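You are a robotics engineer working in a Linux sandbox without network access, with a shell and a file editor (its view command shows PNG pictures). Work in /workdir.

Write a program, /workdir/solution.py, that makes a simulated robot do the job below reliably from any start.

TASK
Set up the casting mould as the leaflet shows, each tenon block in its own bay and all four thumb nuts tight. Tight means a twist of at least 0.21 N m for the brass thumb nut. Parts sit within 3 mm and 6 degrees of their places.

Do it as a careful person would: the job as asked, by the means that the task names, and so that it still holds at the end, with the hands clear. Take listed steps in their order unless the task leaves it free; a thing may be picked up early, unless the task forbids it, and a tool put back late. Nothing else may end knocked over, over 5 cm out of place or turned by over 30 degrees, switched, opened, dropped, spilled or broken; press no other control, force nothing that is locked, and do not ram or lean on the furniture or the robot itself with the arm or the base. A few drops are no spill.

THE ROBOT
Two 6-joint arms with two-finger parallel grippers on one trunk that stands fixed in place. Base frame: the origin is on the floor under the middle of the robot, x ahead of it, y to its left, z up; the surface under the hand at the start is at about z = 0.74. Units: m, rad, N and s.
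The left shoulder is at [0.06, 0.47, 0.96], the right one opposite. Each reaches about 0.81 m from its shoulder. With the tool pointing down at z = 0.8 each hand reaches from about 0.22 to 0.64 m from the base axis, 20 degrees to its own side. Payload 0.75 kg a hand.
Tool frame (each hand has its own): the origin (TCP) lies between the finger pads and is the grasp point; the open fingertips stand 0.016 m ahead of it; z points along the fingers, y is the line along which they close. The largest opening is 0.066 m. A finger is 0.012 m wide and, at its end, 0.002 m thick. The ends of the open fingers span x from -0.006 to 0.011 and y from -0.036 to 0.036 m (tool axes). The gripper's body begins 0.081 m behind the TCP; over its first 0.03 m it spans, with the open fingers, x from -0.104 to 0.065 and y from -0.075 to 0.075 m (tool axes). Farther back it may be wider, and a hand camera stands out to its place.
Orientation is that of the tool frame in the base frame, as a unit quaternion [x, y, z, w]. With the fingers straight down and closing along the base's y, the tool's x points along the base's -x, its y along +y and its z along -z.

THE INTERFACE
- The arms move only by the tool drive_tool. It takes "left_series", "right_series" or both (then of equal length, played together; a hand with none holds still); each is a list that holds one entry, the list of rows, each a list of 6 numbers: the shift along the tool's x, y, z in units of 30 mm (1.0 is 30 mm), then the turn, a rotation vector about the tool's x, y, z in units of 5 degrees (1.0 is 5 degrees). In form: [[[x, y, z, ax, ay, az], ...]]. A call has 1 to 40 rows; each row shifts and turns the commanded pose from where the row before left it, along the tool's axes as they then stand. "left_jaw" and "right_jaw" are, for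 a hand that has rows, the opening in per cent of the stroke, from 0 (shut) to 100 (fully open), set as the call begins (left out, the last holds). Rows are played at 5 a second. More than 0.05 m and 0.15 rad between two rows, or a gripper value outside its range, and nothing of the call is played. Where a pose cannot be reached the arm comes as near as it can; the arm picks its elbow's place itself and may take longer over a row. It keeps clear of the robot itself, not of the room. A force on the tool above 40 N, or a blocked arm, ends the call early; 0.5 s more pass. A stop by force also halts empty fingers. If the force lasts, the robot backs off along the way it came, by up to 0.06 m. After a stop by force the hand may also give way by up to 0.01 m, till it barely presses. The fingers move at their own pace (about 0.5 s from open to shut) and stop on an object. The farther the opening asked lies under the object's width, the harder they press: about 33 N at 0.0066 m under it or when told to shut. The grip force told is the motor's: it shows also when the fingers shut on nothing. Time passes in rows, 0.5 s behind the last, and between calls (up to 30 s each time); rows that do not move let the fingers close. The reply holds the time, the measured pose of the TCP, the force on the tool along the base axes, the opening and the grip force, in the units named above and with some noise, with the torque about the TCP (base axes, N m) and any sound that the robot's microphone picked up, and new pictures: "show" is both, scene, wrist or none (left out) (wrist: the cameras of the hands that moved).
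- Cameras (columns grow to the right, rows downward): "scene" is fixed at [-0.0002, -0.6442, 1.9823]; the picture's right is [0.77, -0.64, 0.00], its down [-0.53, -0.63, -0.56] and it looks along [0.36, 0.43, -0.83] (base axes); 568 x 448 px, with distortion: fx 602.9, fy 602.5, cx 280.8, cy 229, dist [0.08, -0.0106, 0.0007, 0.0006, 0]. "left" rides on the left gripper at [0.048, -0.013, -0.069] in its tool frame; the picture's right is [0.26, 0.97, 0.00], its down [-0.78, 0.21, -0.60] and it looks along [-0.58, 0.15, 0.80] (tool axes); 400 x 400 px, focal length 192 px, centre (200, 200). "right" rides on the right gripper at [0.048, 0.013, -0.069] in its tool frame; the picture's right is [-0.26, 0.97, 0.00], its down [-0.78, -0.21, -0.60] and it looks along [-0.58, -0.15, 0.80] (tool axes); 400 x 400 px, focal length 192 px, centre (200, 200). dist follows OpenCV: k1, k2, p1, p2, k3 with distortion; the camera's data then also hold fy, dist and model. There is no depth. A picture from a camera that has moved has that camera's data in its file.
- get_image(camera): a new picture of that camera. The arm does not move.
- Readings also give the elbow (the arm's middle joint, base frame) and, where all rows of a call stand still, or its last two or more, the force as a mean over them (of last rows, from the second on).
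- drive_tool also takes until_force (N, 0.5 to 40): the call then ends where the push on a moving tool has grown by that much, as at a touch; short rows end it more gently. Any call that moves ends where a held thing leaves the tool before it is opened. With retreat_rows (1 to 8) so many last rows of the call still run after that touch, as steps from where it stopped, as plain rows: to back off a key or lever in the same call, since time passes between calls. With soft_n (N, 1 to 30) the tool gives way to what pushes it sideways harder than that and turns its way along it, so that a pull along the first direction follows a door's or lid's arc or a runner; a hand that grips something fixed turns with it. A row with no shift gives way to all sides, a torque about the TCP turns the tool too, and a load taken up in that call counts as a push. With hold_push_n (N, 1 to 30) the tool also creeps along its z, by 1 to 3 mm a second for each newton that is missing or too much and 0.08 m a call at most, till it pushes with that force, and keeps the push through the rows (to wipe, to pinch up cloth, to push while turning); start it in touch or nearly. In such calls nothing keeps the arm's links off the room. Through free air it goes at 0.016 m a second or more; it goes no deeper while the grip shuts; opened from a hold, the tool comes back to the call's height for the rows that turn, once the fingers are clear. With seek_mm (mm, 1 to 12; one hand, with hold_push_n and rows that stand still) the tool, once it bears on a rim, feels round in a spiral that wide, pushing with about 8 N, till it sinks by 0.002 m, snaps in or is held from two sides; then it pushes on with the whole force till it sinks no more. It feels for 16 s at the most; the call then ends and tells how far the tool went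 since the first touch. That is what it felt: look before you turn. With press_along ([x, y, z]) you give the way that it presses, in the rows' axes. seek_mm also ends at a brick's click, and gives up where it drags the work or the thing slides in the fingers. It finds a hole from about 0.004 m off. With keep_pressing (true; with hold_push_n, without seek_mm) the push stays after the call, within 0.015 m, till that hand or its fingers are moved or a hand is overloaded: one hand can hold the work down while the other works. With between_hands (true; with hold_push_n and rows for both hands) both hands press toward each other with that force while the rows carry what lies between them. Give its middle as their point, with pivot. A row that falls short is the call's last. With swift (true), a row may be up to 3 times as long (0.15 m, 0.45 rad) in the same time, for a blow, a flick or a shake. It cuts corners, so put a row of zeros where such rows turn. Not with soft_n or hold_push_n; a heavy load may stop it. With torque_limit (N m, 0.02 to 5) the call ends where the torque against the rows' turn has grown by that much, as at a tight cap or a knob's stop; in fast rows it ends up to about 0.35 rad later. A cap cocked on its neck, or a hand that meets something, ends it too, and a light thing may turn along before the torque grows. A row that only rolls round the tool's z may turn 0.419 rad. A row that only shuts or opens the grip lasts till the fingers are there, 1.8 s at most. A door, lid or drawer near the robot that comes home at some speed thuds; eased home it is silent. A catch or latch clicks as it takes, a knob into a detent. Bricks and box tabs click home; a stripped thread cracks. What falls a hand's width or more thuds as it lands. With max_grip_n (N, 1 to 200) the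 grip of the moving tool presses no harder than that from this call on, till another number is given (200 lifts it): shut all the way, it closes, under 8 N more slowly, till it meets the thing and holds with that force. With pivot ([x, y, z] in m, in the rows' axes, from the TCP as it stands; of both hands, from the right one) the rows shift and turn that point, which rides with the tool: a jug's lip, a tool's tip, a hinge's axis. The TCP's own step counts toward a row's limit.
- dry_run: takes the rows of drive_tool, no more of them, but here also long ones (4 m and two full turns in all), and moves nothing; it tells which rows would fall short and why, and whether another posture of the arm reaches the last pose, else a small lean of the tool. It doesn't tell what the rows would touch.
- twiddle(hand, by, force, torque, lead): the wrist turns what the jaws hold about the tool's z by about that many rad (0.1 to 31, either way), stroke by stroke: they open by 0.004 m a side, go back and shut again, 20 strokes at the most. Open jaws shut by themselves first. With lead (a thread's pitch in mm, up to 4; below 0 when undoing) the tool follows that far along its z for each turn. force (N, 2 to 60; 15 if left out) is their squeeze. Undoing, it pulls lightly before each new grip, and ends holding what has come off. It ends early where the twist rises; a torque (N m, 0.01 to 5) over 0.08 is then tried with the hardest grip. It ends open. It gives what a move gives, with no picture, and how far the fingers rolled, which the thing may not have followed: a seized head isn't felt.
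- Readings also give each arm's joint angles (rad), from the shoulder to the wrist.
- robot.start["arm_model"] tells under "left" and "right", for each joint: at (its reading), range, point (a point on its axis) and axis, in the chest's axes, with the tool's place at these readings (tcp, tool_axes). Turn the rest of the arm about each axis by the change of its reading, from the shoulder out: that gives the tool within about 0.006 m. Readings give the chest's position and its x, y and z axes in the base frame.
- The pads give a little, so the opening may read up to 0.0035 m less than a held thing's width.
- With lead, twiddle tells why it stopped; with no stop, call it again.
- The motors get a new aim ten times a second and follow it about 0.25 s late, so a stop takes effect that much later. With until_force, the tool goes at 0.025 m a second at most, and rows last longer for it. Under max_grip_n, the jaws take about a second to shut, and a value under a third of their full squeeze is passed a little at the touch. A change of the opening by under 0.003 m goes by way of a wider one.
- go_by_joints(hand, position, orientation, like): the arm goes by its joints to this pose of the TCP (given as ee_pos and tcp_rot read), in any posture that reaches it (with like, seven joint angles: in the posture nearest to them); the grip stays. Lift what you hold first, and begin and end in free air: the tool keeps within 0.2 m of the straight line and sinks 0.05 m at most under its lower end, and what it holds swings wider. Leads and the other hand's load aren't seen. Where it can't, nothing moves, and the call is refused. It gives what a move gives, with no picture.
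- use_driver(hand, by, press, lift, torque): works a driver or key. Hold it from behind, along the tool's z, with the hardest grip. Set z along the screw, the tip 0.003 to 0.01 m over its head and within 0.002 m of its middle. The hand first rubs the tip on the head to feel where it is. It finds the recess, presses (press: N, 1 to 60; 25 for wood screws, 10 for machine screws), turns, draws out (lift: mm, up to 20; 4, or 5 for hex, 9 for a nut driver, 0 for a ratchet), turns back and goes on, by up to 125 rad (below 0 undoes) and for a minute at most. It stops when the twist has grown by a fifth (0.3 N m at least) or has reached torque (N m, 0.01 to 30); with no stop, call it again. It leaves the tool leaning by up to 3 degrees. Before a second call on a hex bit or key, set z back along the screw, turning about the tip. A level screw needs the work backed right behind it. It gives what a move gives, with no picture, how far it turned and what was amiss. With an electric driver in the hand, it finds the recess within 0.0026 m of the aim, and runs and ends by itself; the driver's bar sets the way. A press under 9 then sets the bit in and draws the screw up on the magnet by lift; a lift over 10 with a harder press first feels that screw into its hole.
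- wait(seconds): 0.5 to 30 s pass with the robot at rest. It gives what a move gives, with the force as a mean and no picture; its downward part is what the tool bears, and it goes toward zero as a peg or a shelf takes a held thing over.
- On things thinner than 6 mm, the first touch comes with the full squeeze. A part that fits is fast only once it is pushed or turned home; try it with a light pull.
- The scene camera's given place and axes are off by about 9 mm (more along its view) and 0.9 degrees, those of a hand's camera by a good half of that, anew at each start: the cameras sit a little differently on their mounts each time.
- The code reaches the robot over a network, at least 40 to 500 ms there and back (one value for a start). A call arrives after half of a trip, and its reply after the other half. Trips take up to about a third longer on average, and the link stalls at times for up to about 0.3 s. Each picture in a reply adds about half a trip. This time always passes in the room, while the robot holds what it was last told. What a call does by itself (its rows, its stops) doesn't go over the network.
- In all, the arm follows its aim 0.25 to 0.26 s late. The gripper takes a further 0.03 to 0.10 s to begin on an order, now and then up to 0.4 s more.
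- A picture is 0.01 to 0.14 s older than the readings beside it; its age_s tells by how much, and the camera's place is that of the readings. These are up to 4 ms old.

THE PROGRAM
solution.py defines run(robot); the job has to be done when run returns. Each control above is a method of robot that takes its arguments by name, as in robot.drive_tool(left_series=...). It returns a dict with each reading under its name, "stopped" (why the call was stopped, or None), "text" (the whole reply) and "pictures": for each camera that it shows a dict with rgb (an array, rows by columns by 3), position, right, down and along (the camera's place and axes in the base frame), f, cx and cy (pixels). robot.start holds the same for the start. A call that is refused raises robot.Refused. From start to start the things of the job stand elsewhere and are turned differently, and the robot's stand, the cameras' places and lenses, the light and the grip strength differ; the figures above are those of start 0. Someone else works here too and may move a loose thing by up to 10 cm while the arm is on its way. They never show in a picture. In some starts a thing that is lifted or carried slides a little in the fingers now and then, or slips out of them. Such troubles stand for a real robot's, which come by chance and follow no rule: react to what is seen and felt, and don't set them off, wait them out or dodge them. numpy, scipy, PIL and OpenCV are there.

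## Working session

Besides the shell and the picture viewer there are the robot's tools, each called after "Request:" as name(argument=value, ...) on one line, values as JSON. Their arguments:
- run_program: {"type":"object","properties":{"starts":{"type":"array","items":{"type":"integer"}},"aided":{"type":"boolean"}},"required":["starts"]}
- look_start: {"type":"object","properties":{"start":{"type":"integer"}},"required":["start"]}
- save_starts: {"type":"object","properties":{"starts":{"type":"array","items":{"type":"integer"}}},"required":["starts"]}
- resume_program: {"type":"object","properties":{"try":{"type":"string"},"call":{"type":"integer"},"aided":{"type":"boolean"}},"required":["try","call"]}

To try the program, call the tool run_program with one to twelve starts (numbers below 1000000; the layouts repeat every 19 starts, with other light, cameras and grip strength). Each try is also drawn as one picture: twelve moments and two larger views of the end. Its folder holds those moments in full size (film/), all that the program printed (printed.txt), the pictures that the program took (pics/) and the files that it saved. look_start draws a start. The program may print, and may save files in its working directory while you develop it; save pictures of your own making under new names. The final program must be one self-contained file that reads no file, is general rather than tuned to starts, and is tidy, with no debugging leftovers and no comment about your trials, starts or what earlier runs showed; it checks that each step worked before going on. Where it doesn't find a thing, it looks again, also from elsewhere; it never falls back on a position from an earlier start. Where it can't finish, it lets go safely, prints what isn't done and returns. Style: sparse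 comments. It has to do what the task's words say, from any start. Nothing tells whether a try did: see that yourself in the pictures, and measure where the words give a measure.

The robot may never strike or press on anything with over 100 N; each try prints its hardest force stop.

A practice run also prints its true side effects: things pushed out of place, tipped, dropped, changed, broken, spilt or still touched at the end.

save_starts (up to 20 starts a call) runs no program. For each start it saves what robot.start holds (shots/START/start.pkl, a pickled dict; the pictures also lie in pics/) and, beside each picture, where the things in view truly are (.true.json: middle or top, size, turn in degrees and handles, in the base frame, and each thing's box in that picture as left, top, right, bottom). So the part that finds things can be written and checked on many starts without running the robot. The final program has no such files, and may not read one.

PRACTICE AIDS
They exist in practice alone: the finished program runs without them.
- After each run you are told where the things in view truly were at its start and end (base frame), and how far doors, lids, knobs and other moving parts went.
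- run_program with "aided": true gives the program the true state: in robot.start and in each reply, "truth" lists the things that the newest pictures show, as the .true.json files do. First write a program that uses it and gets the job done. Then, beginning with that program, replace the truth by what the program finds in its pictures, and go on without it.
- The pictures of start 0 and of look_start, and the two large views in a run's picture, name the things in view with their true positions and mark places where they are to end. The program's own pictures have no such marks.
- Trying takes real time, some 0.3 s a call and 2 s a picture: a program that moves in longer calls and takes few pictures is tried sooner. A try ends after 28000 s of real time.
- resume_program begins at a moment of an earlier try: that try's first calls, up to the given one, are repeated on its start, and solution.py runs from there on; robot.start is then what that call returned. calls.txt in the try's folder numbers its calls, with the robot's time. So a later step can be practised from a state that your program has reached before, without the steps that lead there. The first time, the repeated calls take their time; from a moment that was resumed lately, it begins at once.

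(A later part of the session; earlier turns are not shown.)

```bash
cd /workdir && for d in runs/01[5-9]_* runs/02[01]_*; do [ -f $d/trace.txt ] && echo $(basename $d) taken $(grep -c ' taken' $d/trace.txt) $(grep -h 'TROUBLE' $d/trace.txt | grep -i 'left the tool\|slipped' | cut -c1-70 | tr '\n' ';'); done; sed -n '/^def climb/,/^def find_tray/p' src/e_world.py
```

```text
015_start0 taken 1
015_start3 taken 1
016_start1 taken 2
016_start10 taken 0
016_start2 taken 1
016_start3 taken 2
016_start4 taken 2
016_start8 taken 0
017_start1 taken 6
017_start10 taken 4
017_start3 taken 10
017_start4 taken 9
017_start8 taken 6 149 t282 TROUBLE the left arm stopped: stopped in row 5 (left hand): t;
018_start10 taken 10
018_start3 taken 8
018_start4 taken 15
019_start10 taken 1
019_start3 taken 7
019_start4 taken 2
020_start1 taken 22 76 t144 TROUBLE the right arm stopped: stopped in row 8 (right hand): ;
020_start10 taken 2
020_start2 taken 9
020_start3 taken 14
020_start4 taken 20
021_start1 taken 20
021_start10 taken 19
021_start2 taken 12 335 t687 TROUBLE the left arm stopped: stopped in row 21 (left hand): ;
021_start3 taken 15
021_start4 taken 7
021_start6 taken 14
def climb(merit, mean, sigma, count=250, rounds=6):
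    """Maximise by sampling ever more closely about the best samples. Gives the best one and its merit."""
    best = np.array([mean], float)
    for k in range(rounds):
        parents = best[RANDOM.integers(len(best), size=count)]
        swarm = np.vstack([best, parents + RANDOM.standard_normal(parents.shape) * sigma * 0.55 ** k])
        merits = merit(swarm)
        best = swarm[np.argsort(-merits)[:12]]
    return best[0], merits.max()


def poses_of(positions, R):
    T = np.tile(np.eye(4), (len(positions), 1, 1))
    T[:, :3, 3], T[:, :3, :3] = positions, R
    return T


def turns_by(vectors):
    return Rotation.from_rotvec(vectors).as_matrix()


class Ground:
    """Heights of whatever a thing could rest on, round a point."""

    def __init__(self, scene, centre):
        self.corner = centre[:2] - 0.15
        xy = self.corner + np.indices((101, 101)).reshape(2, -1).T * 3 * MM
        eye = np.array([*centre[:2], 20.0])
        rays = np.column_stack([xy, np.zeros(len(xy))]) - eye
        depth = cast([body for body in scene if body not in STUD_BODIES + [CLIPS]], eye, rays)[0]
        self.heights = np.where(np.isfinite(depth), eye[2] * (1 - depth), TABLE_Z).reshape(101, 101)

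    def __call__(self, points):
        cell = np.rint((points[..., :2] - self.corner) / (3 * MM)).astype(int).clip(0, 100)
        return self.heights[cell[..., 0], cell[..., 1]]


def overlaps(kind, poses, seen):
    return sum(np.array(view.overlap(kind, poses, evidence, depth)) for view, evidence, depth in seen)


def best_resting(kind, R, near, ground, seen):
    """Where a part that lies in the attitude R covers the most evidence."""
    def poses(x):
        return poses_of(np.column_stack([x[:, :2], ground(x) + kind.depth(R)]), turns_by(x[:, 2:] * UP) @ R)

    sigma = np.array([*[0.004 + 0.2 * kind.half.max()] * 2, 1.8 if kind.is_round or kind is END_WALL else 1.0])
    x, _ = climb(lambda x: overlaps(kind, poses(x), seen)[0], (*near[:2], 0), sigma, *((70, 5) if kind.is_round else (150, 7)))
    return poses(x[None])[0]


def best_leaning(kind, start, slant, ground, seen):
    """The pose near a first guess, at any tilt, in which a part touches the ground and covers the most evidence."""
    def poses(x):
        return poses_of(start[:3, 3] + x[:, :3], turns_by(x[:, 3:]) @ start[:3, :3])

    def merit(x):
        T = poses(x)
        rim = kind.rim @ T[:, :3, :3].transpose(0, 2, 1) + T[:, None, :3, 3]
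        afloat = np.abs((rim[..., 2] - ground(rim)).min(1))
        score, area = overlaps(kind, T, seen)
        return score / (area.mean() + 1) - 0.015 * (afloat / MM - 1.5).clip(0)

    return poses(climb(merit, np.zeros(6), np.r_[[3 * MM] * 3, [1.5 * slant] * 3], 120, 6)[0][None])[0]


def lying_flat(kind, T, ground):
    """The nearest pose in which a part rests on level ground."""
    up = T[2, :3]
    if kind.is_round:
        ups = [np.r_[unit(up[:2] + 1e-9) * norm(R[2, :2]), (R @ turn[:3, :3])[2, 2]] for R in kind.rests for turn in kind.turns]
    else:
        ups = np.vstack([np.eye(3), -np.eye(3)])
    axis = T[:3, :3] @ max(ups, key=lambda candidate: candidate @ up)
    R = rot(unit(np.cross(axis, UP)) * np.arccos(min(axis[2], 1))) @ T[:3, :3]
    level = np.percentile(ground(apply(pose(T[:3, 3], R), kind.rim * 0.9)), 95)
    return pose((*T[:2, 3], level + kind.depth(R)), R)


def find_tray(picture):
```

```bash
cd /workdir && sed -n '/^class World/,/def judge/p' src/e_world.py; sed -n '/def stripes/,$p' src/e_world.py
```

```text
class World:
    """What is known of the things on the table."""

    def __init__(self):
        self.parts = []

    def scene(self, *without):
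        return [body for body in FURNITURE + self.parts if body not in without]

    def loose(self, kind):
        return [part for part in self.parts if part.kind is kind and part.seat is None]

    def find_leaflet(self, views):
        strip = np.array([(0, y, h) for y in range(-205, 206, 10) for h in (-12, 8, 20, 40)]) * MM @ LEAFLET_LEAN.T
        sign = np.tile([-1, 1, 1, 1], len(strip) // 4)
        seen = [(view, view.render(self.scene(LEAFLET, TABLE))[0]) for view in views]

        def merit(x):
            points = strip @ turns_by(x[:, 2:] * UP).transpose(0, 2, 1) + (x * [1, 1, 0] - 7 * MM * UP)[:, None]
            total = 0
            for view, depth in seen:
                pixel = view.project(points)
                u, v = np.rint(pixel).astype(int).clip(0, view.size - 1).transpose(2, 0, 1)
                total += (view.hues['pale'][v, u] * sign * view.inside(pixel) * np.isinf(depth[v // 2, u // 2])).sum(1)
            return total

        x, _ = climb(merit, (0.2, 0.0, 0.0), np.array([0.015, 0.1, 3 * DEG]), 600, 7)
        LEAFLET.T = pose((*x[:2], -7 * MM), rot_z(x[2]))
        locate_body(LEAFLET, views, self.scene(), spread((5, 8, 1), (0.1, 0.5, 1.2)))

    def coverage(self, part, view):
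        """The share of a part's visible outline that has its hue, and that outline's area."""
        hue = view.hues[part.kind.hue]
        points = apply(part.T, part.kind.skin)
        facing = ((part.kind.normals @ part.T[:3, :3].T) * (view.T[:3, 3] - points)).sum(1)
        z = (points - view.T[:3, 3]) @ view.T[:3, 2]
        pixel = view.project(points)
        seen = (facing > 0) & view.inside(pixel, 1) & (z > 0.02)
        if seen.any():
            seen[seen] = cast(self.scene(part) + view.hand, view.T[:3, 3], points[seen] - view.T[:3, 3])[0] > 0.99
        if not seen.any():
            return 0.0, 0.0
        area = (part.kind.areas * facing * view.focus[0] ** 2 / z ** 3)[seen]
        x, y = np.rint(pixel[seen]).astype(int).T
        return np.average(hue[y, x] > 0, weights=area * (0.1 + np.abs(hue[y, x]))), area.sum()

    def coverage_in(self, part, views):
        share, area = np.array([self.coverage(part, view) for view in views]).T
        return share @ area / max(area.sum(), 1)

    def missing(self):
        return [kind for kind in KINDS if sum(part.kind is kind for part in self.parts) < kind.count]

    def check_racks(self, views):
        for kind, T in RACKED:
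            self.parts.append(Part(kind, T.copy()))
        for part in self.parts[::-1]:
            part.fit, part.racked = locate_body(part, views, self.scene(), spread((1, 2, 0.2), (0.3, 0.3, 0.7)))[1], True
            if part.fit < 0.22 or self.coverage_in(part, views) < 0.4:
                self.parts.remove(part)

    def absorb(self, view, *spared):
        """Forget the parts that a view shows to be gone, and add those that it shows anew."""
        for part in [part for part in self.parts if part.seat is None and part not in spared]:
            share, area = self.coverage(part, view)
            distance = norm(part.T[:3, 3] - view.T[:3, 3])
            if area > max(2 * part.kind.quarter * (view.focus[0] / distance) ** 2, 60) and distance < 0.45:
                if share < 0.2:
                    self.parts.remove(part)
                elif len(part.views) == 1:
                    self.refit(part, part.views + [view])
        self.discover(view, [kind for kind in KINDS if sum(part.kind is kind and (part.racked or bool(part.seat)) for part in self.parts) < kind.count])

    def discover(self, view, kinds):
        scene = self.scene()
        depth, owner = view.render(scene)
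        hit = view.T[:3, 3] + view.rays(np.indices(depth.shape)[::-1].reshape(2, -1).T * 2 + 0.5) * depth.reshape(-1, 1).clip(0, 9)
        near = ((hit > [-0.3, -0.66, -0.02]) & (hit < [0.36, 0.5, 0.2])).all(1).reshape(depth.shape)
        barred = ~near | (owner >= len(scene)) | (owner == scene.index(LEAFLET))
        for hue in ('blue', 'green', 'red', 'pale', 'gold'):
            if hue not in [kind.hue for kind in kinds]:
                continue
            alike = [k for k, body in enumerate(scene) if body in STUD_BODIES
                     or isinstance(body, Part) and (body.kind.hue == hue or hue in ('pale', 'gold'))]
            known = cv2.dilate((barred | np.isin(owner, alike)).astype(np.uint8), np.ones((3, 3))).repeat(2, 0).repeat(2, 1) > 0
            evidence = np.where(known, view.hues[hue].clip(max=0), view.hues[hue])
            count, labels, stats, centres = cv2.connectedComponentsWithStats(
                cv2.morphologyEx((evidence > 0.1).astype(np.uint8), cv2.MORPH_OPEN, np.ones((2, 2))))
            for k in sorted(range(1, count), key=lambda k: -stats[k, 4])[:10]:
                blob = np.argwhere((labels == k) & (evidence > 0))[:, ::-1]
                for _ in range(3):
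                    part = self.explain(view, [kind for kind in kinds if kind.hue == hue], blob, evidence, depth) if len(blob) > 14 else None
                    if part is None:
                        break
                    hull = cv2.convexHull(np.rint(view.project(apply(part.T, part.kind.rim))).clip(-9999, 9999).astype(np.int32))
                    taken = cv2.dilate(cv2.fillConvexPoly(np.zeros(evidence.shape, np.uint8), hull, 1), np.ones((5, 5))) > 0
                    evidence[taken] = evidence[taken].clip(max=0)
                    blob = blob[evidence[blob[:, 1], blob[:, 0]] > 0]

    def explain(self, view, kinds, blob, evidence, depth):
        """Add the resting part that best covers a blob of unexplained pixels, if any does."""
        middle = blob[norm(blob - blob.mean(0), axis=1).argmin()]
        ray, distance = view.rays(middle)[0], depth[middle[1] // 2, middle[0] // 2]
        foot, scale = view.T[:3, 3] + ray * distance, (view.focus[0] / distance) ** 2
        kinds = [kind for kind in kinds if len(blob) > 0.8 * kind.quarter * scale]
        if not kinds:
            return None
        ground, seen, found = Ground(self.scene(), foot), [(view, cv2.GaussianBlur(evidence, (0, 0), 0.8), depth)], []
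        for kind in kinds:
            for R in kind.rests:
                T = best_resting(kind, R, foot + ray * kind.depth(R) / ray[2], ground, seen)
                score, area = overlaps(kind, T[None], seen)[:, 0]
                if score > max(0.3 * area, 10) and area > 1.2 * kind.quarter * scale:
                    found.append((score * (1 if R is kind.rests[0] else 0.85), kind, T))
        if not found:
            return None
        _, kind, T = max(found, key=lambda entry: entry[0])
        part, before = Part(kind, T), self.parts
        rivals = self.crossing(part)
        if any(rival.seat or rival.kind.quarter > kind.quarter for rival in rivals):
            return None
        self.parts = [other for other in before if other not in rivals] + [part]
        if self.refit(part, [view]) < max([0.15] + [0.8 * rival.fit for rival in rivals if rival.kind is kind]):
            self.parts = before
            return None
        return part

    def crossing(self, part):
        """The other parts that would share a part's space."""
        return [other for other in self.parts if other is not part and any(
            clearance(apply(a.T, a.kind.skin * 0.6), [b]) < 0 for a, b in ((part, other), (other, part)))]

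    def review(self, views, parts=None):
        """Fit each loose part to the views that show it best, and drop the doubtful and the surplus ones."""
        for part in parts or [part for part in self.parts if part.seat is None and not part.racked]:
            share, area = np.array([self.coverage(part, view) for view in views]).T
            best = [views[k] for k in np.argsort(-area)[:4] if area[k] > 0.08 * area.max()]
            if not best or self.refit(part, best, thorough=True) < 0.15 or self.coverage_in(part, views) < 0.4:
                self.parts.remove(part)
        self.prune()

    def prune(self):
        for part in sorted(self.parts, key=lambda part: part.fit):
            surplus = sum(other.kind is part.kind for other in self.parts) > part.kind.count
            if part.seat is None and not part.racked and (surplus or self.crossing(part)):
                self.parts.remove(part)

    def refit(self, part, views, thorough=False):
        """Sharpen a loose part's pose in some views. Gives the support that its edges find."""
        kind, scene, start = part.kind, self.scene(), part.T
        part.views, part.racked = views, False
        ground, slant, results = Ground(self.scene(part), start[:3, 3]), np.clip(0.2 / kind.half.max(), 2, 15), []

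        def is_level(T):
            return np.ptp(ground(T[:3, 3] + (kind.rim @ T[:3, :3].T) * np.linspace(0.3, 1, 4)[:, None, None])) < 2 * MM

        def settle(T):
            part.T = lying_flat(kind, T, ground)
            fit = locate_body(part, views, scene, spread((3, 3, 0.3), (0.2, 0.2, slant)))[1]
            results.append((fit, 0.06 * is_level(part.T) + 0.03 * (part.T[2, 2] > 0.9), part.T))
            return fit * is_level(part.T)

        def polish(T):
            part.T = T
            fit = locate_body(part, views, scene, spread(2, slant * 0.4))[1]
            results.append((fit, -0.25 * is_level(part.T), part.T))

        if settle(start) < 0.45 or thorough:
            seen = [(view, *self.evidence_for(part, view)) for view in views]
            rested = [best_resting(kind, R, start[:3, 3], ground, seen) for R in kind.rests]
            order = np.argsort(-overlaps(kind, np.array(rested), seen)[0])
            for T in rested + [rested[0] @ pose(R=rot_z(np.pi / (1 + (kind in BLOCKS))))] * (kind in BLOCKS + [END_WALL]):
                settle(T)
            if not all(map(is_level, [start, rested[0]])) or max(result[0] for result in results) < 0.3:
                polish(start)
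                for T in (start, rested[0], rested[order[0] or order[1]]):
                    polish(best_leaning(kind, T, slant * DEG, ground, seen))
            scores = overlaps(kind, np.array([T for *_, T in results]), seen)[0]
            results = [(fit, bonus + score / max(scores.max(), 1), T) for (fit, bonus, T), score in zip(results, scores)]
        part.fit, _, T = max(results, key=lambda result: result[0] + result[1])
        part.T = kind.upright(T)
        if kind in BLOCKS and abs(T[2, 0]) < 0.7:
            top = max((kind.upright(T @ pose(R=rot_x(a))) for a in (0, np.pi / 2)), key=lambda face: face[2, 2])
            part.T = top @ pose(R=rot_x(np.pi / 2 * (self.stripes(top, part.views) > 0.03)))
        return part.fit

    def confirm(self, part, view):
        """Refit a loose part with a close view. Gives whether it is still about there."""
        share, area = self.coverage(part, view)
        if area < 150:
            return True
        if share > 0.65:
            if part.racked:
                locate_body(part, [view], self.scene(), spread((1, 1, 0.2), (0.3, 0.3, 0.7)))
            else:
                self.refit(part, [view] + part.views[:2])
            if self.support(part, view) > 0.3 and self.coverage(part, view)[0] > 0.7:
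                return True
        if share > 0.2 and self.refit(part, [view], thorough=True) > 0.2 and self.coverage(part, view)[0] > 0.6:
            return True
        self.parts.remove(part)
        return False

    def support(self, body, view):
        """How well a body's edges lie on those of a picture, from 0 to 1."""
        edges = Edges(view, [body], self.scene(body) + [body] + view.hand, 3.0).search(3)
        fit = (edges.score * np.exp(-0.5 * (edges.offset / edges.slack / 0.8) ** 2)).max(1, initial=0)
        return float(np.average(fit, weights=edges.weight)) if len(fit) else 0.0

    def judge(self, part, views, fits, poses):
    def stripes(T, views):
        """Contrast of the plies across a block's upper face. They show on its sides, not on its top."""
        grid = np.dstack([*np.meshgrid(np.linspace(-15, 15, 9), np.linspace(-11, 11, 33), indexing='ij'), np.full((9, 33), 16)])
        points, found = apply(T, grid * MM), [0.0]
        for view in views:
            to_face, pixels = points.reshape(-1, 3) - view.T[:3, 3], view.project(points)
            if view.inside(pixels).all() and norm(pixels[4, 0] - pixels[4, -1]) > 12:
                if (cast(view.hand, view.T[:3, 3], to_face)[0] > 1).all():
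                    profile = np.median(np.log(view.colours(pixels) + 12).mean(2), 0)
                    ticks = np.arange(len(profile))
                    found.append((profile - np.polyval(np.polyfit(ticks, profile, 1), ticks)).std())
        return np.median(found[1:] or found)
```

```bash
cd /workdir; wc -l src/*.py; cat src/h_job.py
```

```text
    92 src/a_base.py
   149 src/b_shapes.py
   262 src/c_vision.py
   198 src/d_parts.py
   419 src/e_world.py
   310 src/f_arm.py
   364 src/g_plan.py
   528 src/h_job.py
  2322 total

# ---------------------------------------------------------------- the job

# Targets of the first looks, for the left hand: x, y and distance in mm; swing, tilt and roll in degrees.
SURVEY = [(-180, 300, 300, 0, 0, 0), (0, 400, 300, 0, 10, -30), (200, 320, 300, 0, 20, 0), (20, 200, 270, -30, 10, 20),
          (40, 20, 270, 10, 35, 0), (0, 20, 300, -30, 20, -35), (-30, 30, 260, 30, 10, 40), (-170, 20, 300, 20, 0, 0),
          (-190, 170, 300, 0, 0, 0)]
PECK, PITCH, TIGHT = 7 * MM, 1.25 * MM, 0.21
# For entering corner first, along and across a part: how far it dips and how far short it lands (mm).
DIPS = {END_WALL: ((3, 1.7), (2, 1.8)), BAY_WALL: ((3, 1.2), (1.2, 1.8)), **dict.fromkeys(BLOCKS, ((2.5, 2.5), (2.5, 2.5)))}


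def about_pinch(cov, grip):
    """Covariance of a held part's nudge, given that of one about the point where it is pinched."""
    J = np.eye(6)
    J[:3, 3:] = np.cross(np.eye(3), grip[:3, 3] - PINCH).T
    return J @ cov @ J.T


def squared_up(kind, grip):
    """Where a part lies in the hand once the closing fingers have centred and aligned it."""
    across = grip[1, :3]
    normal = unit(across * [1, 1, 0]) if kind.is_round else np.sign(across) * (np.abs(across) == np.abs(across).max())
    axis = np.cross(grip[:3, :3] @ normal, [0, 1, 0])
    grip = pose(PINCH, rot(unit(axis) * np.arcsin(min(norm(axis), 1)))) @ pose(-PINCH) @ grip
    grip[1, 3] = 0
    return grip


def corner_first(kind, mouth, way, turn):
    """Poses that dip a corner of a part into its seat, slide it against the seat's corner and set the part level."""
    signs = np.array([(1, 1), (-1, -1), (1, -1), (-1, 1)][turn % 4])
    (dip, short), axes = np.array(DIPS[kind]) * MM * signs, kind.upright(mouth)[:3, :2]
    pushes = (1.0 if kind is BAY_WALL else 2.2, 2.2)
    corner = mouth[:3, 3] + axes @ (signs * kind.half[:2]) - kind.half[2] * UP
    tilt, short, push = np.cross(UP, axes @ (dip / (2 * kind.half[:2]))), axes @ short, axes @ (signs * pushes) * MM
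    steps = [(-3, 0, 1), (-1, 0, 1), (1, 0, 1), (3, 0, 1), (4.5, 0.3, 1), (5.5, 0.65, 1), (6.5, 1, 1), (8, 1, 1), (9, 0.9, 0.7),
             (9, 0.7, 0.3), (9, 0.55, 0), (9, 0.5, 0)]
    return [pose(corner + share * (short + push) - short + min(depth, 1 + 3 * tilted) * MM * (way + UP) - depth * MM * UP,
                 rot(tilted * tilt)) @ pose(-corner) @ mouth for depth, share, tilted in steps]


def stirring(mouth, way, turn):
    """Poses that set a part on its studs and stir it about while bearing down."""
    angles = 2.4 * turn + np.arange(14) * 0.9
    radii = np.sin(np.linspace(0.5, np.pi, 14)) * min(1.2 + 0.3 * turn, 3) * MM
    steps = [depth * MM * way for depth in (-3, -1, 1, 3, 5)]
    steps += [PECK * way + radius * rot_z(angle)[0] for angle, radius in zip(angles, radii)]
    return [shifted(mouth, step) for step in steps + [PECK * way - depth * MM * UP for depth in (1.5, 3)]]


class Job:
    def __init__(self, robot):
        self.robot, self.world, self.steps = robot, World(), leaflet_steps()
        self.seats = [seat for step in self.steps for seat in step]
        self.arms, self.mishap = [Arm(robot, name) for name in ('left', 'right')], np.zeros(3)

    # ------------------------------------------------ moving and looking

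    def other(self, arm):
        return self.arms[arm is self.arms[0]]

    def loads(self, *arms):
        return [Body(arm.held.shape, arm.tool() @ arm.grip) for arm in arms if arm.held]

    def travel(self, arm, end, jaw=None):
        """Go to a posture. The other arm makes way if it is near the route, or near what lies below its end."""
        other, low = self.other(arm), arm.solve(shifted(arm.tool(end), -0.07 * UP))
        if min(room_at(arm, q, 66, other.bodies()) for q in (end, low)) > 0.025 and self.move(arm, end, jaw):
            return
        parked = self.move(other, PARKED) or self.move(arm, PARKED) and self.move(other, PARKED)
        if not (parked and self.move(arm, end, jaw)):
            raise Trouble(f'no clear way for the {arm.name} arm')

    def move(self, arm, end, jaw=None):
        """Go to a posture if there is a clear way. Gives whether there was."""
        if arm.adrift:
            arm.anchor(arm.q - lag(arm.q, -1))
        if np.allclose(arm.wanted, end):
            return True
        other = self.other(arm)
        stations = route(arm, arm.q, end, max(arm.opening, jaw or 0), self.world.scene() + other.bodies() + self.loads(other))
        if stations is None:
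            return False
        stations = [arm.wanted] + stations
        arm.drift, arm.trim, arm.landings = np.eye(4), np.zeros(6), 0
        arm.follow([q for a, b in zip(stations, stations[1:]) for q in ramp(a, b)] + [end], jaw)
        return True

    def look(self, *arms):
        """Take pictures with the hands' cameras, and learn from them where the hands and the first one's load are."""
        views, plates, scene = [], [], self.world.scene()
        for arm in arms:
            view, other = arm.picture(), self.other(arm)
            arm.add_fix(view, arm.place_view(view, scene + other.bodies() + self.loads(other), 2.5)[0])
            views, plates = views + [view], plates + [PLATE.T.copy()]
        for arm, view, plate in zip(arms, views, plates):
            view.T = PLATE.T @ inv(plate) @ view.T
            arm.drift = view.T @ inv(arm.camera(view.q)[0])
        for seat in self.seats:
            if seat.part:
                seat.part.T = seat.T
        for arm, view in zip(arms, views):
            view.hand = [Body(view.hand[0].shape, arm.tool())] + self.other(arm).bodies()
            view.sort_colours(scene + self.loads(*self.arms))
        if arms[0].held:
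            self.check_hold(arms[0], views)
        for view in views:
            view.hand += self.loads(*self.arms)
        return views

    def check_hold(self, arm, views):
        """Find how the held part lies in the fingers: about as before, turned between the pads, or slid."""
        part, tool, found = arm.held, arm.tool(), []
        turn = np.kron(np.eye(2), tool[:3, :3])
        if arm.opening < arm.width - 5:
            raise Trouble(f'the {part.kind.name} has slipped out of the fingers')
        for shift, angle in ((0.9, 1.0), (1.0, 7), (4.5, 7)):
            part.T = tool @ arm.hold
            cov = about_pinch(spread((shift, 0.4, shift), (0.5, angle, 0.5)), arm.hold)
            fit = locate_body(part, views, self.world.scene() + [part], turn @ cov @ turn.T)[1]
            found.append((fit, part.kind.nearest(part.T, tool @ arm.hold)))
        best = np.argmax(self.world.judge(part, views, *zip(*found)) - np.array([0, 0.06, 0.09]) / len(views) ** 2)
        part.fit, part.T = found[best]
        arm.grip = inv(tool) @ part.T
        if best:
            arm.hold = arm.grip

    def watch(self, arm, sights, postures, across):
        """Post the other arm where it sees some points while this one works in some postures. Gives who can look."""
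        other = self.other(arm)
        scene = self.world.scene() + [body for q in postures for body in arm.bodies(q)]
        line = other.camera(other.q)[0][:3, 3] - np.mean(sights, 0)
        near = norm(line) < 0.33 and abs(unit(line) @ across) < 0.45
        if near and room_at(other, other.q, 66, scene) > 0.02 and in_sight(other, other.q, sights, scene) == 1:
            return arm, other
        swing = (12 if other.name == 'left' else -12) * DEG
        q = viewpoint(other, sights, (0.24, 0.28, 0.33, 0.39), scene, swing, 10 * DEG, np.array([0, -50, 50]) * DEG, across)
        if q is not None and (self.move(other, q, 66) or self.move(other, PARKED) and self.move(other, q, 66)):
            return arm, other
        self.move(other, PARKED)
        return (arm,)

    def overview(self):
        """The scene camera's picture, with what the dark arms hide now filled in from the first one."""
        first, picture = self.robot.start['pictures']['scene']['rgb'], self.robot.get_image(camera='scene')['pictures']['scene']
        lighter = cv2.blur(first.sum(2) / (picture['rgb'].sum(2) + 1.0), (3, 3)) > 1.1
        return {**picture, 'rgb': np.where(lighter[..., None], first, picture['rgb'])}

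    def survey(self):
        for arm in self.arms:
            arm.anchor(PARKED)
            arm.wanted = PARKED
        tries = [(*find_tray(picture), picture) for picture in (self.overview(), self.robot.start['pictures']['scene'])]
        frame, _, picture = tries[0] if tries[0][1] > 0.8 * tries[1][1] else tries[1]
        above, ROOM.T = Sight(picture), inv(frame)
        above.T = inv(frame) @ above.T
        locate_camera(above, FURNITURE, spread(10, 0.9))
        above.sort_colours(FURNITURE)
        self.world.find_leaflet([above])
        views = []
        for arm in self.arms:
            arm.origin = inv(frame) @ arm.shoulder
        for arm, side in zip(self.arms, (1, -1)):
            taken = []
            for x, y, distance, swing, tilt, roll in SURVEY:
                q = viewpoint(arm, np.array([(x, side * y, 0)]) * MM, [distance * MM], FURNITURE,
                              side * swing * DEG, tilt * DEG, [side * roll * DEG])
                if q is not None:
                    self.travel(arm, q, 66)
                    taken.append(arm.picture())
            if arm.calibrate(taken) < 4:
                raise Trouble(f'the {arm.name} camera does not find the tray')
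            self.move(arm, PARKED)
            views += taken
        ROOM.T = shifted(ROOM.T, np.mean([arm.errors[6:9] for arm in self.arms], 0))
        for view in views:
            view.sort_colours(FURNITURE)
        self.world.find_leaflet(views + [above])
        self.world.check_racks(views + [above])
        for view in views:
            self.world.absorb(view)
        self.world.review(views)
        return views

    # ------------------------------------------------ taking and putting down

    def choose(self, seat):
        """The loose part that is easiest to bring to a seat, and the plan for it."""
        if not self.world.loose(seat.kind):
            self.search(seat.kind)
        parts = sorted(self.world.loose(seat.kind), key=lambda part: norm(part.T[:3, 3] - seat.T[:3, 3]))
        for quick in (True, False):
            plans = [(plan_for(self.arms, part, seat, self.world.scene(part), quick), part) for part in parts]
            plans = [(plan, part) for plan, part in plans if plan and (plan.cost < 4 or not quick)]
            if plans:
                return min(plans, key=lambda entry: entry[0].cost)
        raise Trouble(f'no {seat.kind.name} is found within reach')

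    def approach(self, seat):
        """Hover over a part for a seat, once a close look agrees with the plan. Gives both."""
        for _ in range(5):
            plan, part = self.choose(seat)
            expected = part.T
            self.travel(plan.arm, plan.arm.solve(shifted(plan.tool, HOVER * UP)), 66)
            view, = self.look(plan.arm)
            there = self.world.confirm(part, view)
            self.world.absorb(view, part)
            self.world.prune()
            if there and part in self.world.parts:
                part.T = part.kind.nearest(part.T, expected)
                plan.tool, change = part.T @ inv(expected) @ plan.tool, gap(expected, part.T)
                fits = hand_room(plan.tool, plan.opening, self.world.scene(), MM) > (-2 * MM if plan.cost > 10 else 0.2 * MM)
                if fits and norm(change[:3]) < 0.015 and norm(change[3:]) < 0.2 and np.isfinite(strain(plan.arm.solve(plan.tool))):
                    return plan, part
                part.T = part.kind.upright(part.T)
        raise Trouble(f'the {seat.kind.name} is not where it seemed to be')

    def take(self, plan, part):
        arm, kind = plan.arm, part.kind
        top = part.T[2, 3] + kind.depth(-part.T[:3, :3])
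        over = shifted(plan.tool, (top + 5 * MM - apply(plan.tool, TIPS)[:, 2].min()) * UP)

        def height():
            return apply(arm.tool(), PINCH)[2] - apply(plan.tool, PINCH)[2]

        arm.land(over, TIPS, 1.2 * MM, 4, plan.opening)
        for tries in range(3):
            arm.glide(plan.tool, 4 * MM)
            if height() > 0.7 * MM:
                arm.press(min(height(), 4 * MM))
            if arm.miss(plan.tool, TIPS) < (2.2 + 0.5 * tries) * MM and -2.5 * MM < height() < 2.5 * MM:
                break
            if height() > 5 * MM or tries == 2:
                raise Trouble(f'the fingers did not get down round the {kind.name}')
            arm.landings = 1
            arm.correct(plan.tool)
            arm.glide(over, 6 * MM)
            arm.descend(over)
        tool = arm.tool()
        arm.set_jaw(0, 3)
        if not plan.width - 4.5 < arm.opening < plan.opening - 4:
            arm.set_jaw(plan.opening)
            raise Trouble(f'the fingers did not close on the {kind.name}')
        self.world.parts.remove(part)
        arm.held, arm.width = part, plan.width
        arm.hold = arm.grip = squared_up(kind, inv(tool) @ part.T)
        arm.glide(shifted(arm.tool(arm.wanted), HOVER * UP), 9 * MM)
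        self.look(arm)

    def let_go(self, arm, opening, rise=HOVER):
        """Open the fingers and lift them clear. Gives the part, which is in the world again."""
        part = arm.held
        part.T, part.views, part.racked = arm.tool() @ arm.grip, [], False
        arm.relax()
        arm.set_jaw(opening)
        arm.held = None
        self.world.parts.append(part)
        arm.glide(shifted(arm.tool(arm.wanted), rise * UP), 7 * MM)
        return part

    def put_down(self, arm, stop):
        """Set the held part on a free spot, as near as may be to the pose `stop`."""
        kind = arm.held.kind
        site = staging_site([arm], kind, self.world.scene(), 0.6 * MM, inv(arm.grip)[None])
        if stop is not None:
            site.cost[0, :, 0] += [norm(gap(stop, T) * np.repeat([60, 8], 3)) for T in site.poses]
        k = site.best(0, 0, arm.width) if len(site.poses) else None
        if k is None:
            raise Trouble(f'no place to put the {kind.name} down')
        self.travel(arm, arm.solve(shifted(site.tool(k, 0), 0.025 * UP)))
        self.look(arm)
        tool = site.poses[k] @ inv(arm.grip)
        arm.land(shifted(tool, 6 * MM * UP), TIPS, 2 * MM, 2)
        arm.press(0.009)
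        part = self.let_go(arm, site.allows(k, 0))
        part.T = kind.upright(lying_flat(kind, part.T, Ground(self.world.scene(part), part.T[:3, 3])))

    # ------------------------------------------------ fitting

    def sunk(self, arm, seat):
        """How far the corners of the held part's underside are past the mouth of its seat."""
        kind = seat.kind
        corners = apply(kind.upright(arm.tool() @ arm.grip), kind.half * CORNERS[::2] * [*[0.4 if kind.is_round else 1] * 2, 1])
        return seat.T[2, 3] - kind.half[2] + seat.entry - corners[:, 2]

    def follow_slots(self, seat, views):
        """The end walls have play in their grooves: aim a bay wall at its slots as they stand."""
        ends = []
        for end in self.steps[1]:
            end.part.T = end.T.copy()
            locate_body(end.part, views, self.world.scene(), spread((0.5, 0.6, 0.1), (1.0, 0.1, 0.3)))
            slot = min(SLOTS, key=lambda x: abs(apply(end.T, [x * MM, 0, 0])[0] - seat.T[0, 3]))
            ends.append(apply(end.part.T, np.array([slot, 1.6, 23]) * MM))
        along = ends[1] - ends[0]
        seat.place = inv(PLATE.T) @ pose((*np.mean(ends, 0)[:2], seat.T[2, 3]), rot_z(np.arctan2(along[1], along[0])))

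    def release_pose(self, arm, seat):
        """Where the held part is to be let go, the pose in which it meets its seat's mouth, and the jaw's opening."""
        now = arm.tool() @ arm.grip
        for margin in (0.4 * MM, -1.2 * MM):
            site = seat_site([arm], seat, self.world.scene(), margin, inv(arm.grip)[None])
            if norm(now[:2, 3] - seat.T[:2, 3]) < 0.02:
                site.cost[0, :, 0] += [3 * norm(gap(now, T)[3:]) for T in site.poses]
            k = site.best(0, 0, arm.width)
            if k is not None:
                goal = site.poses[k]
                rise = seat.T[2, 3] + seat.entry - goal[2, 3]
                return goal, shifted(goal, rise * seat.kind.upright(goal)[:3, 2]), site.allows(k, 0)
        raise Trouble(f'the {seat.kind.name} cannot be put in as it is held')

    def peck(self, arm, seat, mouth, attempt):
        """Bring the held part to its seat's mouth and work it in under a light push."""
        kind, to_tool = seat.kind, inv(arm.grip)
        way = arm.give(mouth @ to_tool, mouth[:3, 3] - kind.half[2] * UP)
        for turn in range(attempt, attempt + 4):
            moves = corner_first(kind, mouth, way, turn) if kind in DIPS else stirring(mouth, way, turn)
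            q = arm.solve(moves[0] @ to_tool)
            easy = strain(q) < strain(arm.solve(mouth @ to_tool)) + 0.5
            if easy and clearance(hand_at(moves[0] @ to_tool, arm.width), self.world.scene(), MM) > 0:
                break
        else:
            moves = stirring(mouth, way, attempt)
        arm.land(moves[0] @ to_tool, apply(arm.grip, kind.half * [(-1, 0, -1), (1, 0, -1)]), 1.3 * MM, 3, way=way)
        with contextlib.suppress(Halted):
            arm.follow([arm.solve(T @ to_tool) for T in moves[1:]])

    def slide_in(self, arm, seat, goal, mouth, eyes):
        """Take a part that has entered on down in growing steps, while all of it follows. Gives whether it did."""
        way, depth, sent = unit(gap(mouth, goal)[:3]), norm(gap(mouth, goal)[:3]), PECK
        while (self.sunk(arm, seat) @ (0.5 * np.eye(4) + 0.125)).min() > 0.52 * min(sent, depth):
            if sent >= depth:
                return True
            sent, astray = min(3 * sent, depth), gap(mouth, arm.tool() @ arm.grip)[:3]
            astray = (astray - way * (astray @ way)).clip(-5 * MM, 5 * MM)
            arm.trim = arm.trim + 0.5 * (arm.solve(shifted(arm.tool(), -astray)) - arm.q)
            arm.glide(shifted(mouth, sent * way) @ inv(arm.grip), 4 * MM)
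            self.look(*eyes)
        return False

    def hover(self, arm, seat):
        """Hold a part over its seat, with the other arm watching if that helps. Gives who can look."""
        goal, mouth, _ = self.release_pose(arm, seat)
        kind, tools = seat.kind, np.array([shifted(mouth, 0.022 * UP), shifted(mouth, 0.05 * UP), goal]) @ inv(arm.grip)
        self.travel(arm, arm.solve(tools[0]))
        sights = apply(kind.upright(mouth), kind.half * [(-0.9, 0, 0.3), (0.9, 0, 0.3), (0, 0, -1)])
        across = unit(arm.camera(arm.q)[0][:3, 3] - mouth[:3, 3]) if kind.is_round else mouth[:3, 0]
        return (arm,) if kind in BLOCKS else self.watch(arm, sights, arm.solve(tools), across)

    def insert(self, arm, seat):
        eyes = None
        for attempt in range(14):
            goal, mouth, opening = self.release_pose(arm, seat)
            off = gap(arm.tool() @ arm.grip, mouth)
            if eyes is None or norm(off[:2]) > 0.012 or norm(off[3:]) > 0.3:
                eyes = self.hover(arm, seat)
            else:
                self.peck(arm, seat, mouth, attempt)
            views = self.look(*eyes)
            if self.slide_in(arm, seat, goal, mouth, eyes):
                part = self.let_go(arm, opening, HOVER + (mouth[2, 3] - goal[2, 3]) / 2)
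                self.check_seat(seat, part, self.look(*eyes))
                return
            if self.sunk(arm, seat).max() > -5 * MM:
                arm.glide(shifted(arm.tool(), (self.sunk(arm, seat).max() + 9 * MM) * UP), 4 * MM)
                views = self.look(*eyes)
            if seat.kind is BAY_WALL:
                self.follow_slots(seat, views)
        raise Trouble(f'the {seat.kind.name} does not go in')

    def check_seat(self, seat, part, views):
        if self.world.is_seated(part, seat, views):
            part.T, part.seat, seat.part = seat.T.copy(), seat, part
        else:
            part.seat, seat.part, part.views, self.mishap = None, None, views, seat.T[:3, 3]
            if self.world.coverage_in(part, views) < 0.45:
                self.world.parts.remove(part)

    def fill(self, seat):
        plan, part = self.approach(seat)
        self.take(plan, part)
        if plan.direct:
            self.insert(plan.arm, seat)
        else:
            self.put_down(plan.arm, plan.stop)

    # ------------------------------------------------ turning the nuts

    def gauge(self, arm, seat):
        """Look how far a nut has come down its stud. Gives the gap that is left above its washer."""
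        part, views = seat.part, self.look(arm)
        if locate_body(part, views, self.world.scene(), spread((0.3, 0.3, 1.5), 0.2))[1] < 0.25:
            raise Trouble('the nut does not show on its stud')
        seat.place[2, 3] = part.T[2, 3]
        return seat.place[2, 3] - NUT_DOWN * MM

    def straddle(self, stroke, attitudes):
        """Bring the open fingers down on both sides of a nut."""
        arm = stroke.arm
        self.travel(arm, arm.solve(shifted(stroke.tools(attitudes)[0], 0.035 * UP)), 42)
        other = self.other(arm)
        if min(room_at(arm, q, 42, other.bodies()) for q in arm.solve(stroke.tools(attitudes))) < 0.025:
            self.travel(other, PARKED)
        self.gauge(arm, stroke.seat)
        arm.land(stroke.tools(attitudes)[0], TIPS, 1.2 * MM, 4)

    def turn(self, stroke, attitudes, jaw):
        """Shut the fingers to `jaw` mm, sweep, open them and swing back. Gives the twist at the end of the sweep."""
        arm, tools = stroke.arm, stroke.tools(attitudes)
        bearing = [shifted(T, -min(0.5 * k, 2) * MM * UP) for k, T in enumerate(tools)]
        arm.follow([arm.wanted] * 2 + list(arm.solve(np.array(bearing))), jaw)
        twist = arm.twist()
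        arm.follow([arm.wanted] + list(arm.solve(tools[::-1])), 42)
        arm.landings = 2
        arm.correct(tools[0])
        return twist

    def run_down(self, seat):
        """Spin a nut down till it nearly bears; any farther would lever up the other end of its bar."""
        stroke = Stroke(self.arms, seat, self.world.scene(seat.part))
        arm, stalls = stroke.arm, 0
        self.straddle(stroke, stroke.long)
        left = self.gauge(arm, seat) - 0.8 * MM
        while left > 0.2 * MM:
            steps = int(np.ceil(min(left, PITCH) / PITCH * 2 * np.pi / stroke.STEP))
            for done in range(0, steps, len(stroke.long) - 1):
                self.turn(stroke, stroke.long[:steps - done + 1], 26)
            before, left = left, self.gauge(arm, seat) - 0.8 * MM
            stalls = stalls + 1 if before - left < 0.3 * min(before, PITCH) else 0
            if stalls > 2:
                raise Trouble('the nut does not run down its stud')
        arm.glide(shifted(arm.tool(arm.wanted), HOVER * UP), 7 * MM)

    def tighten(self, seat):
        """Turn a nut in short sweeps with the full grip, till the twist is well over that of an empty sweep."""
        stroke = Stroke(self.arms, seat, self.world.scene(seat.part))
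        arm, twists = stroke.arm, []
        self.straddle(stroke, stroke.short)
        idle = np.mean([self.turn(stroke, stroke.short, 42) for _ in range(2)])
        while len(twists) < 24 and sum(twist > TIGHT + 0.07 for twist in twists) < 2:
            self.gauge(arm, seat)
            twists.append(self.turn(stroke, stroke.short, 0) - idle)
        arm.glide(shifted(arm.tool(arm.wanted), HOVER * UP), 7 * MM)
        return twists[-1]

    # ------------------------------------------------ putting things right

    def look_at(self, spot, swing=0.0):
        """Take in the things round a point with a hand that can see it. Gives the view, or None."""
        for arm in sorted(self.arms, key=lambda arm: norm(arm.base[:3, 3] - spot) + np.sign(arm.base[1, 3]) * swing / 4):
            q = viewpoint(arm, spot[None], (0.22, 0.27, 0.33), self.world.scene(), swing, 15 * DEG, np.array([0, -40, 40]) * DEG)
            if q is not None:
                self.travel(arm, q, 66)
                view, = self.look(arm)
                self.world.absorb(view)
                self.world.prune()
                return view
        return None

    def search(self, kind):
        """Look about, first where something went amiss, until no part of a kind is missing."""
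        spots = [np.array([x, y, 0]) * MM for x in (-190, 0, 190) for y in (-480, -320, -160, 0, 160, 320)]
        spots = [self.mishap] + sorted(spots, key=lambda spot: norm(spot - self.mishap))
        for swing, spot in itertools.product(np.array([0, 40, -40]) * DEG, spots):
            if kind not in self.world.missing():
                return
            known = list(self.world.parts)
            view = self.look_at(np.r_[spot[:2], level_under(np.r_[spot[:2], 0.2], self.world.scene(LEAFLET)).clip(0)], swing)
            for part in [part for part in self.world.parts if part not in known]:
                views = [view, self.look_at(part.T[:3, 3], swing - np.sign(swing + 0.1) * 45 * DEG) or view]
                if part in self.world.parts:
                    self.world.review(views, [part])

    def inspect(self):
        """Check the parts in the mould from two sides."""
        views = list(filter(None, (self.look_at(0.05 * UP, swing * DEG) for swing in (-25, 25))))
        for seat in self.seats:
            if seat.part and views:
                self.check_seat(seat, seat.part, views)

    def back_off(self, arm):
        """Lift a hand clear of what is near it. If its load holds it back, that is let go."""
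        if arm.held and arm.opening < arm.width - 5:
            arm.held = None
        if not arm.held and arm.opening < 5:
            arm.set_jaw(12)
        for _ in range(4):
            if room_at(arm, arm.q, arm.opening, self.world.scene()) > 0.015:
                break
            try:
                arm.glide(shifted(arm.tool(), 0.022 * UP), 6 * MM)
            except Trouble:
                if arm.held and arm.opening > arm.width - 5:
                    self.let_go(arm, arm.width + 8)
                raise

    def recover(self):
        for arm in self.arms:
            self.back_off(arm)
        for arm in self.arms:
            if arm.held:
                self.look(arm)
                self.put_down(arm, None)
        if any(seat.part for seat in self.seats):
            self.inspect()
        for kind in self.world.missing():
            self.search(kind)

    def assemble(self, seats, patience=16):
        """Fill the seats in their order, starting afresh after each mishap. Gives whether that is done."""
        troubled, setbacks = False, dict.fromkeys(seats, 0)
        while troubled or not all(seat.part for seat in seats):
            seat = next((seat for seat in seats if not seat.part), seats[-1])
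            setbacks[seat] += 1
            if setbacks[seat] > patience:
                return False
            try:
                if troubled:
                    self.recover()
                else:
                    self.fill(seat)
                troubled = False
            except (Trouble, self.robot.Refused) as trouble:
                print(f'{seat}: {trouble}')
                if not troubled:
                    self.mishap = min((arm.tool()[:3, 3] for arm in self.arms), key=lambda place: place[2])
                troubled = True
        return True
```

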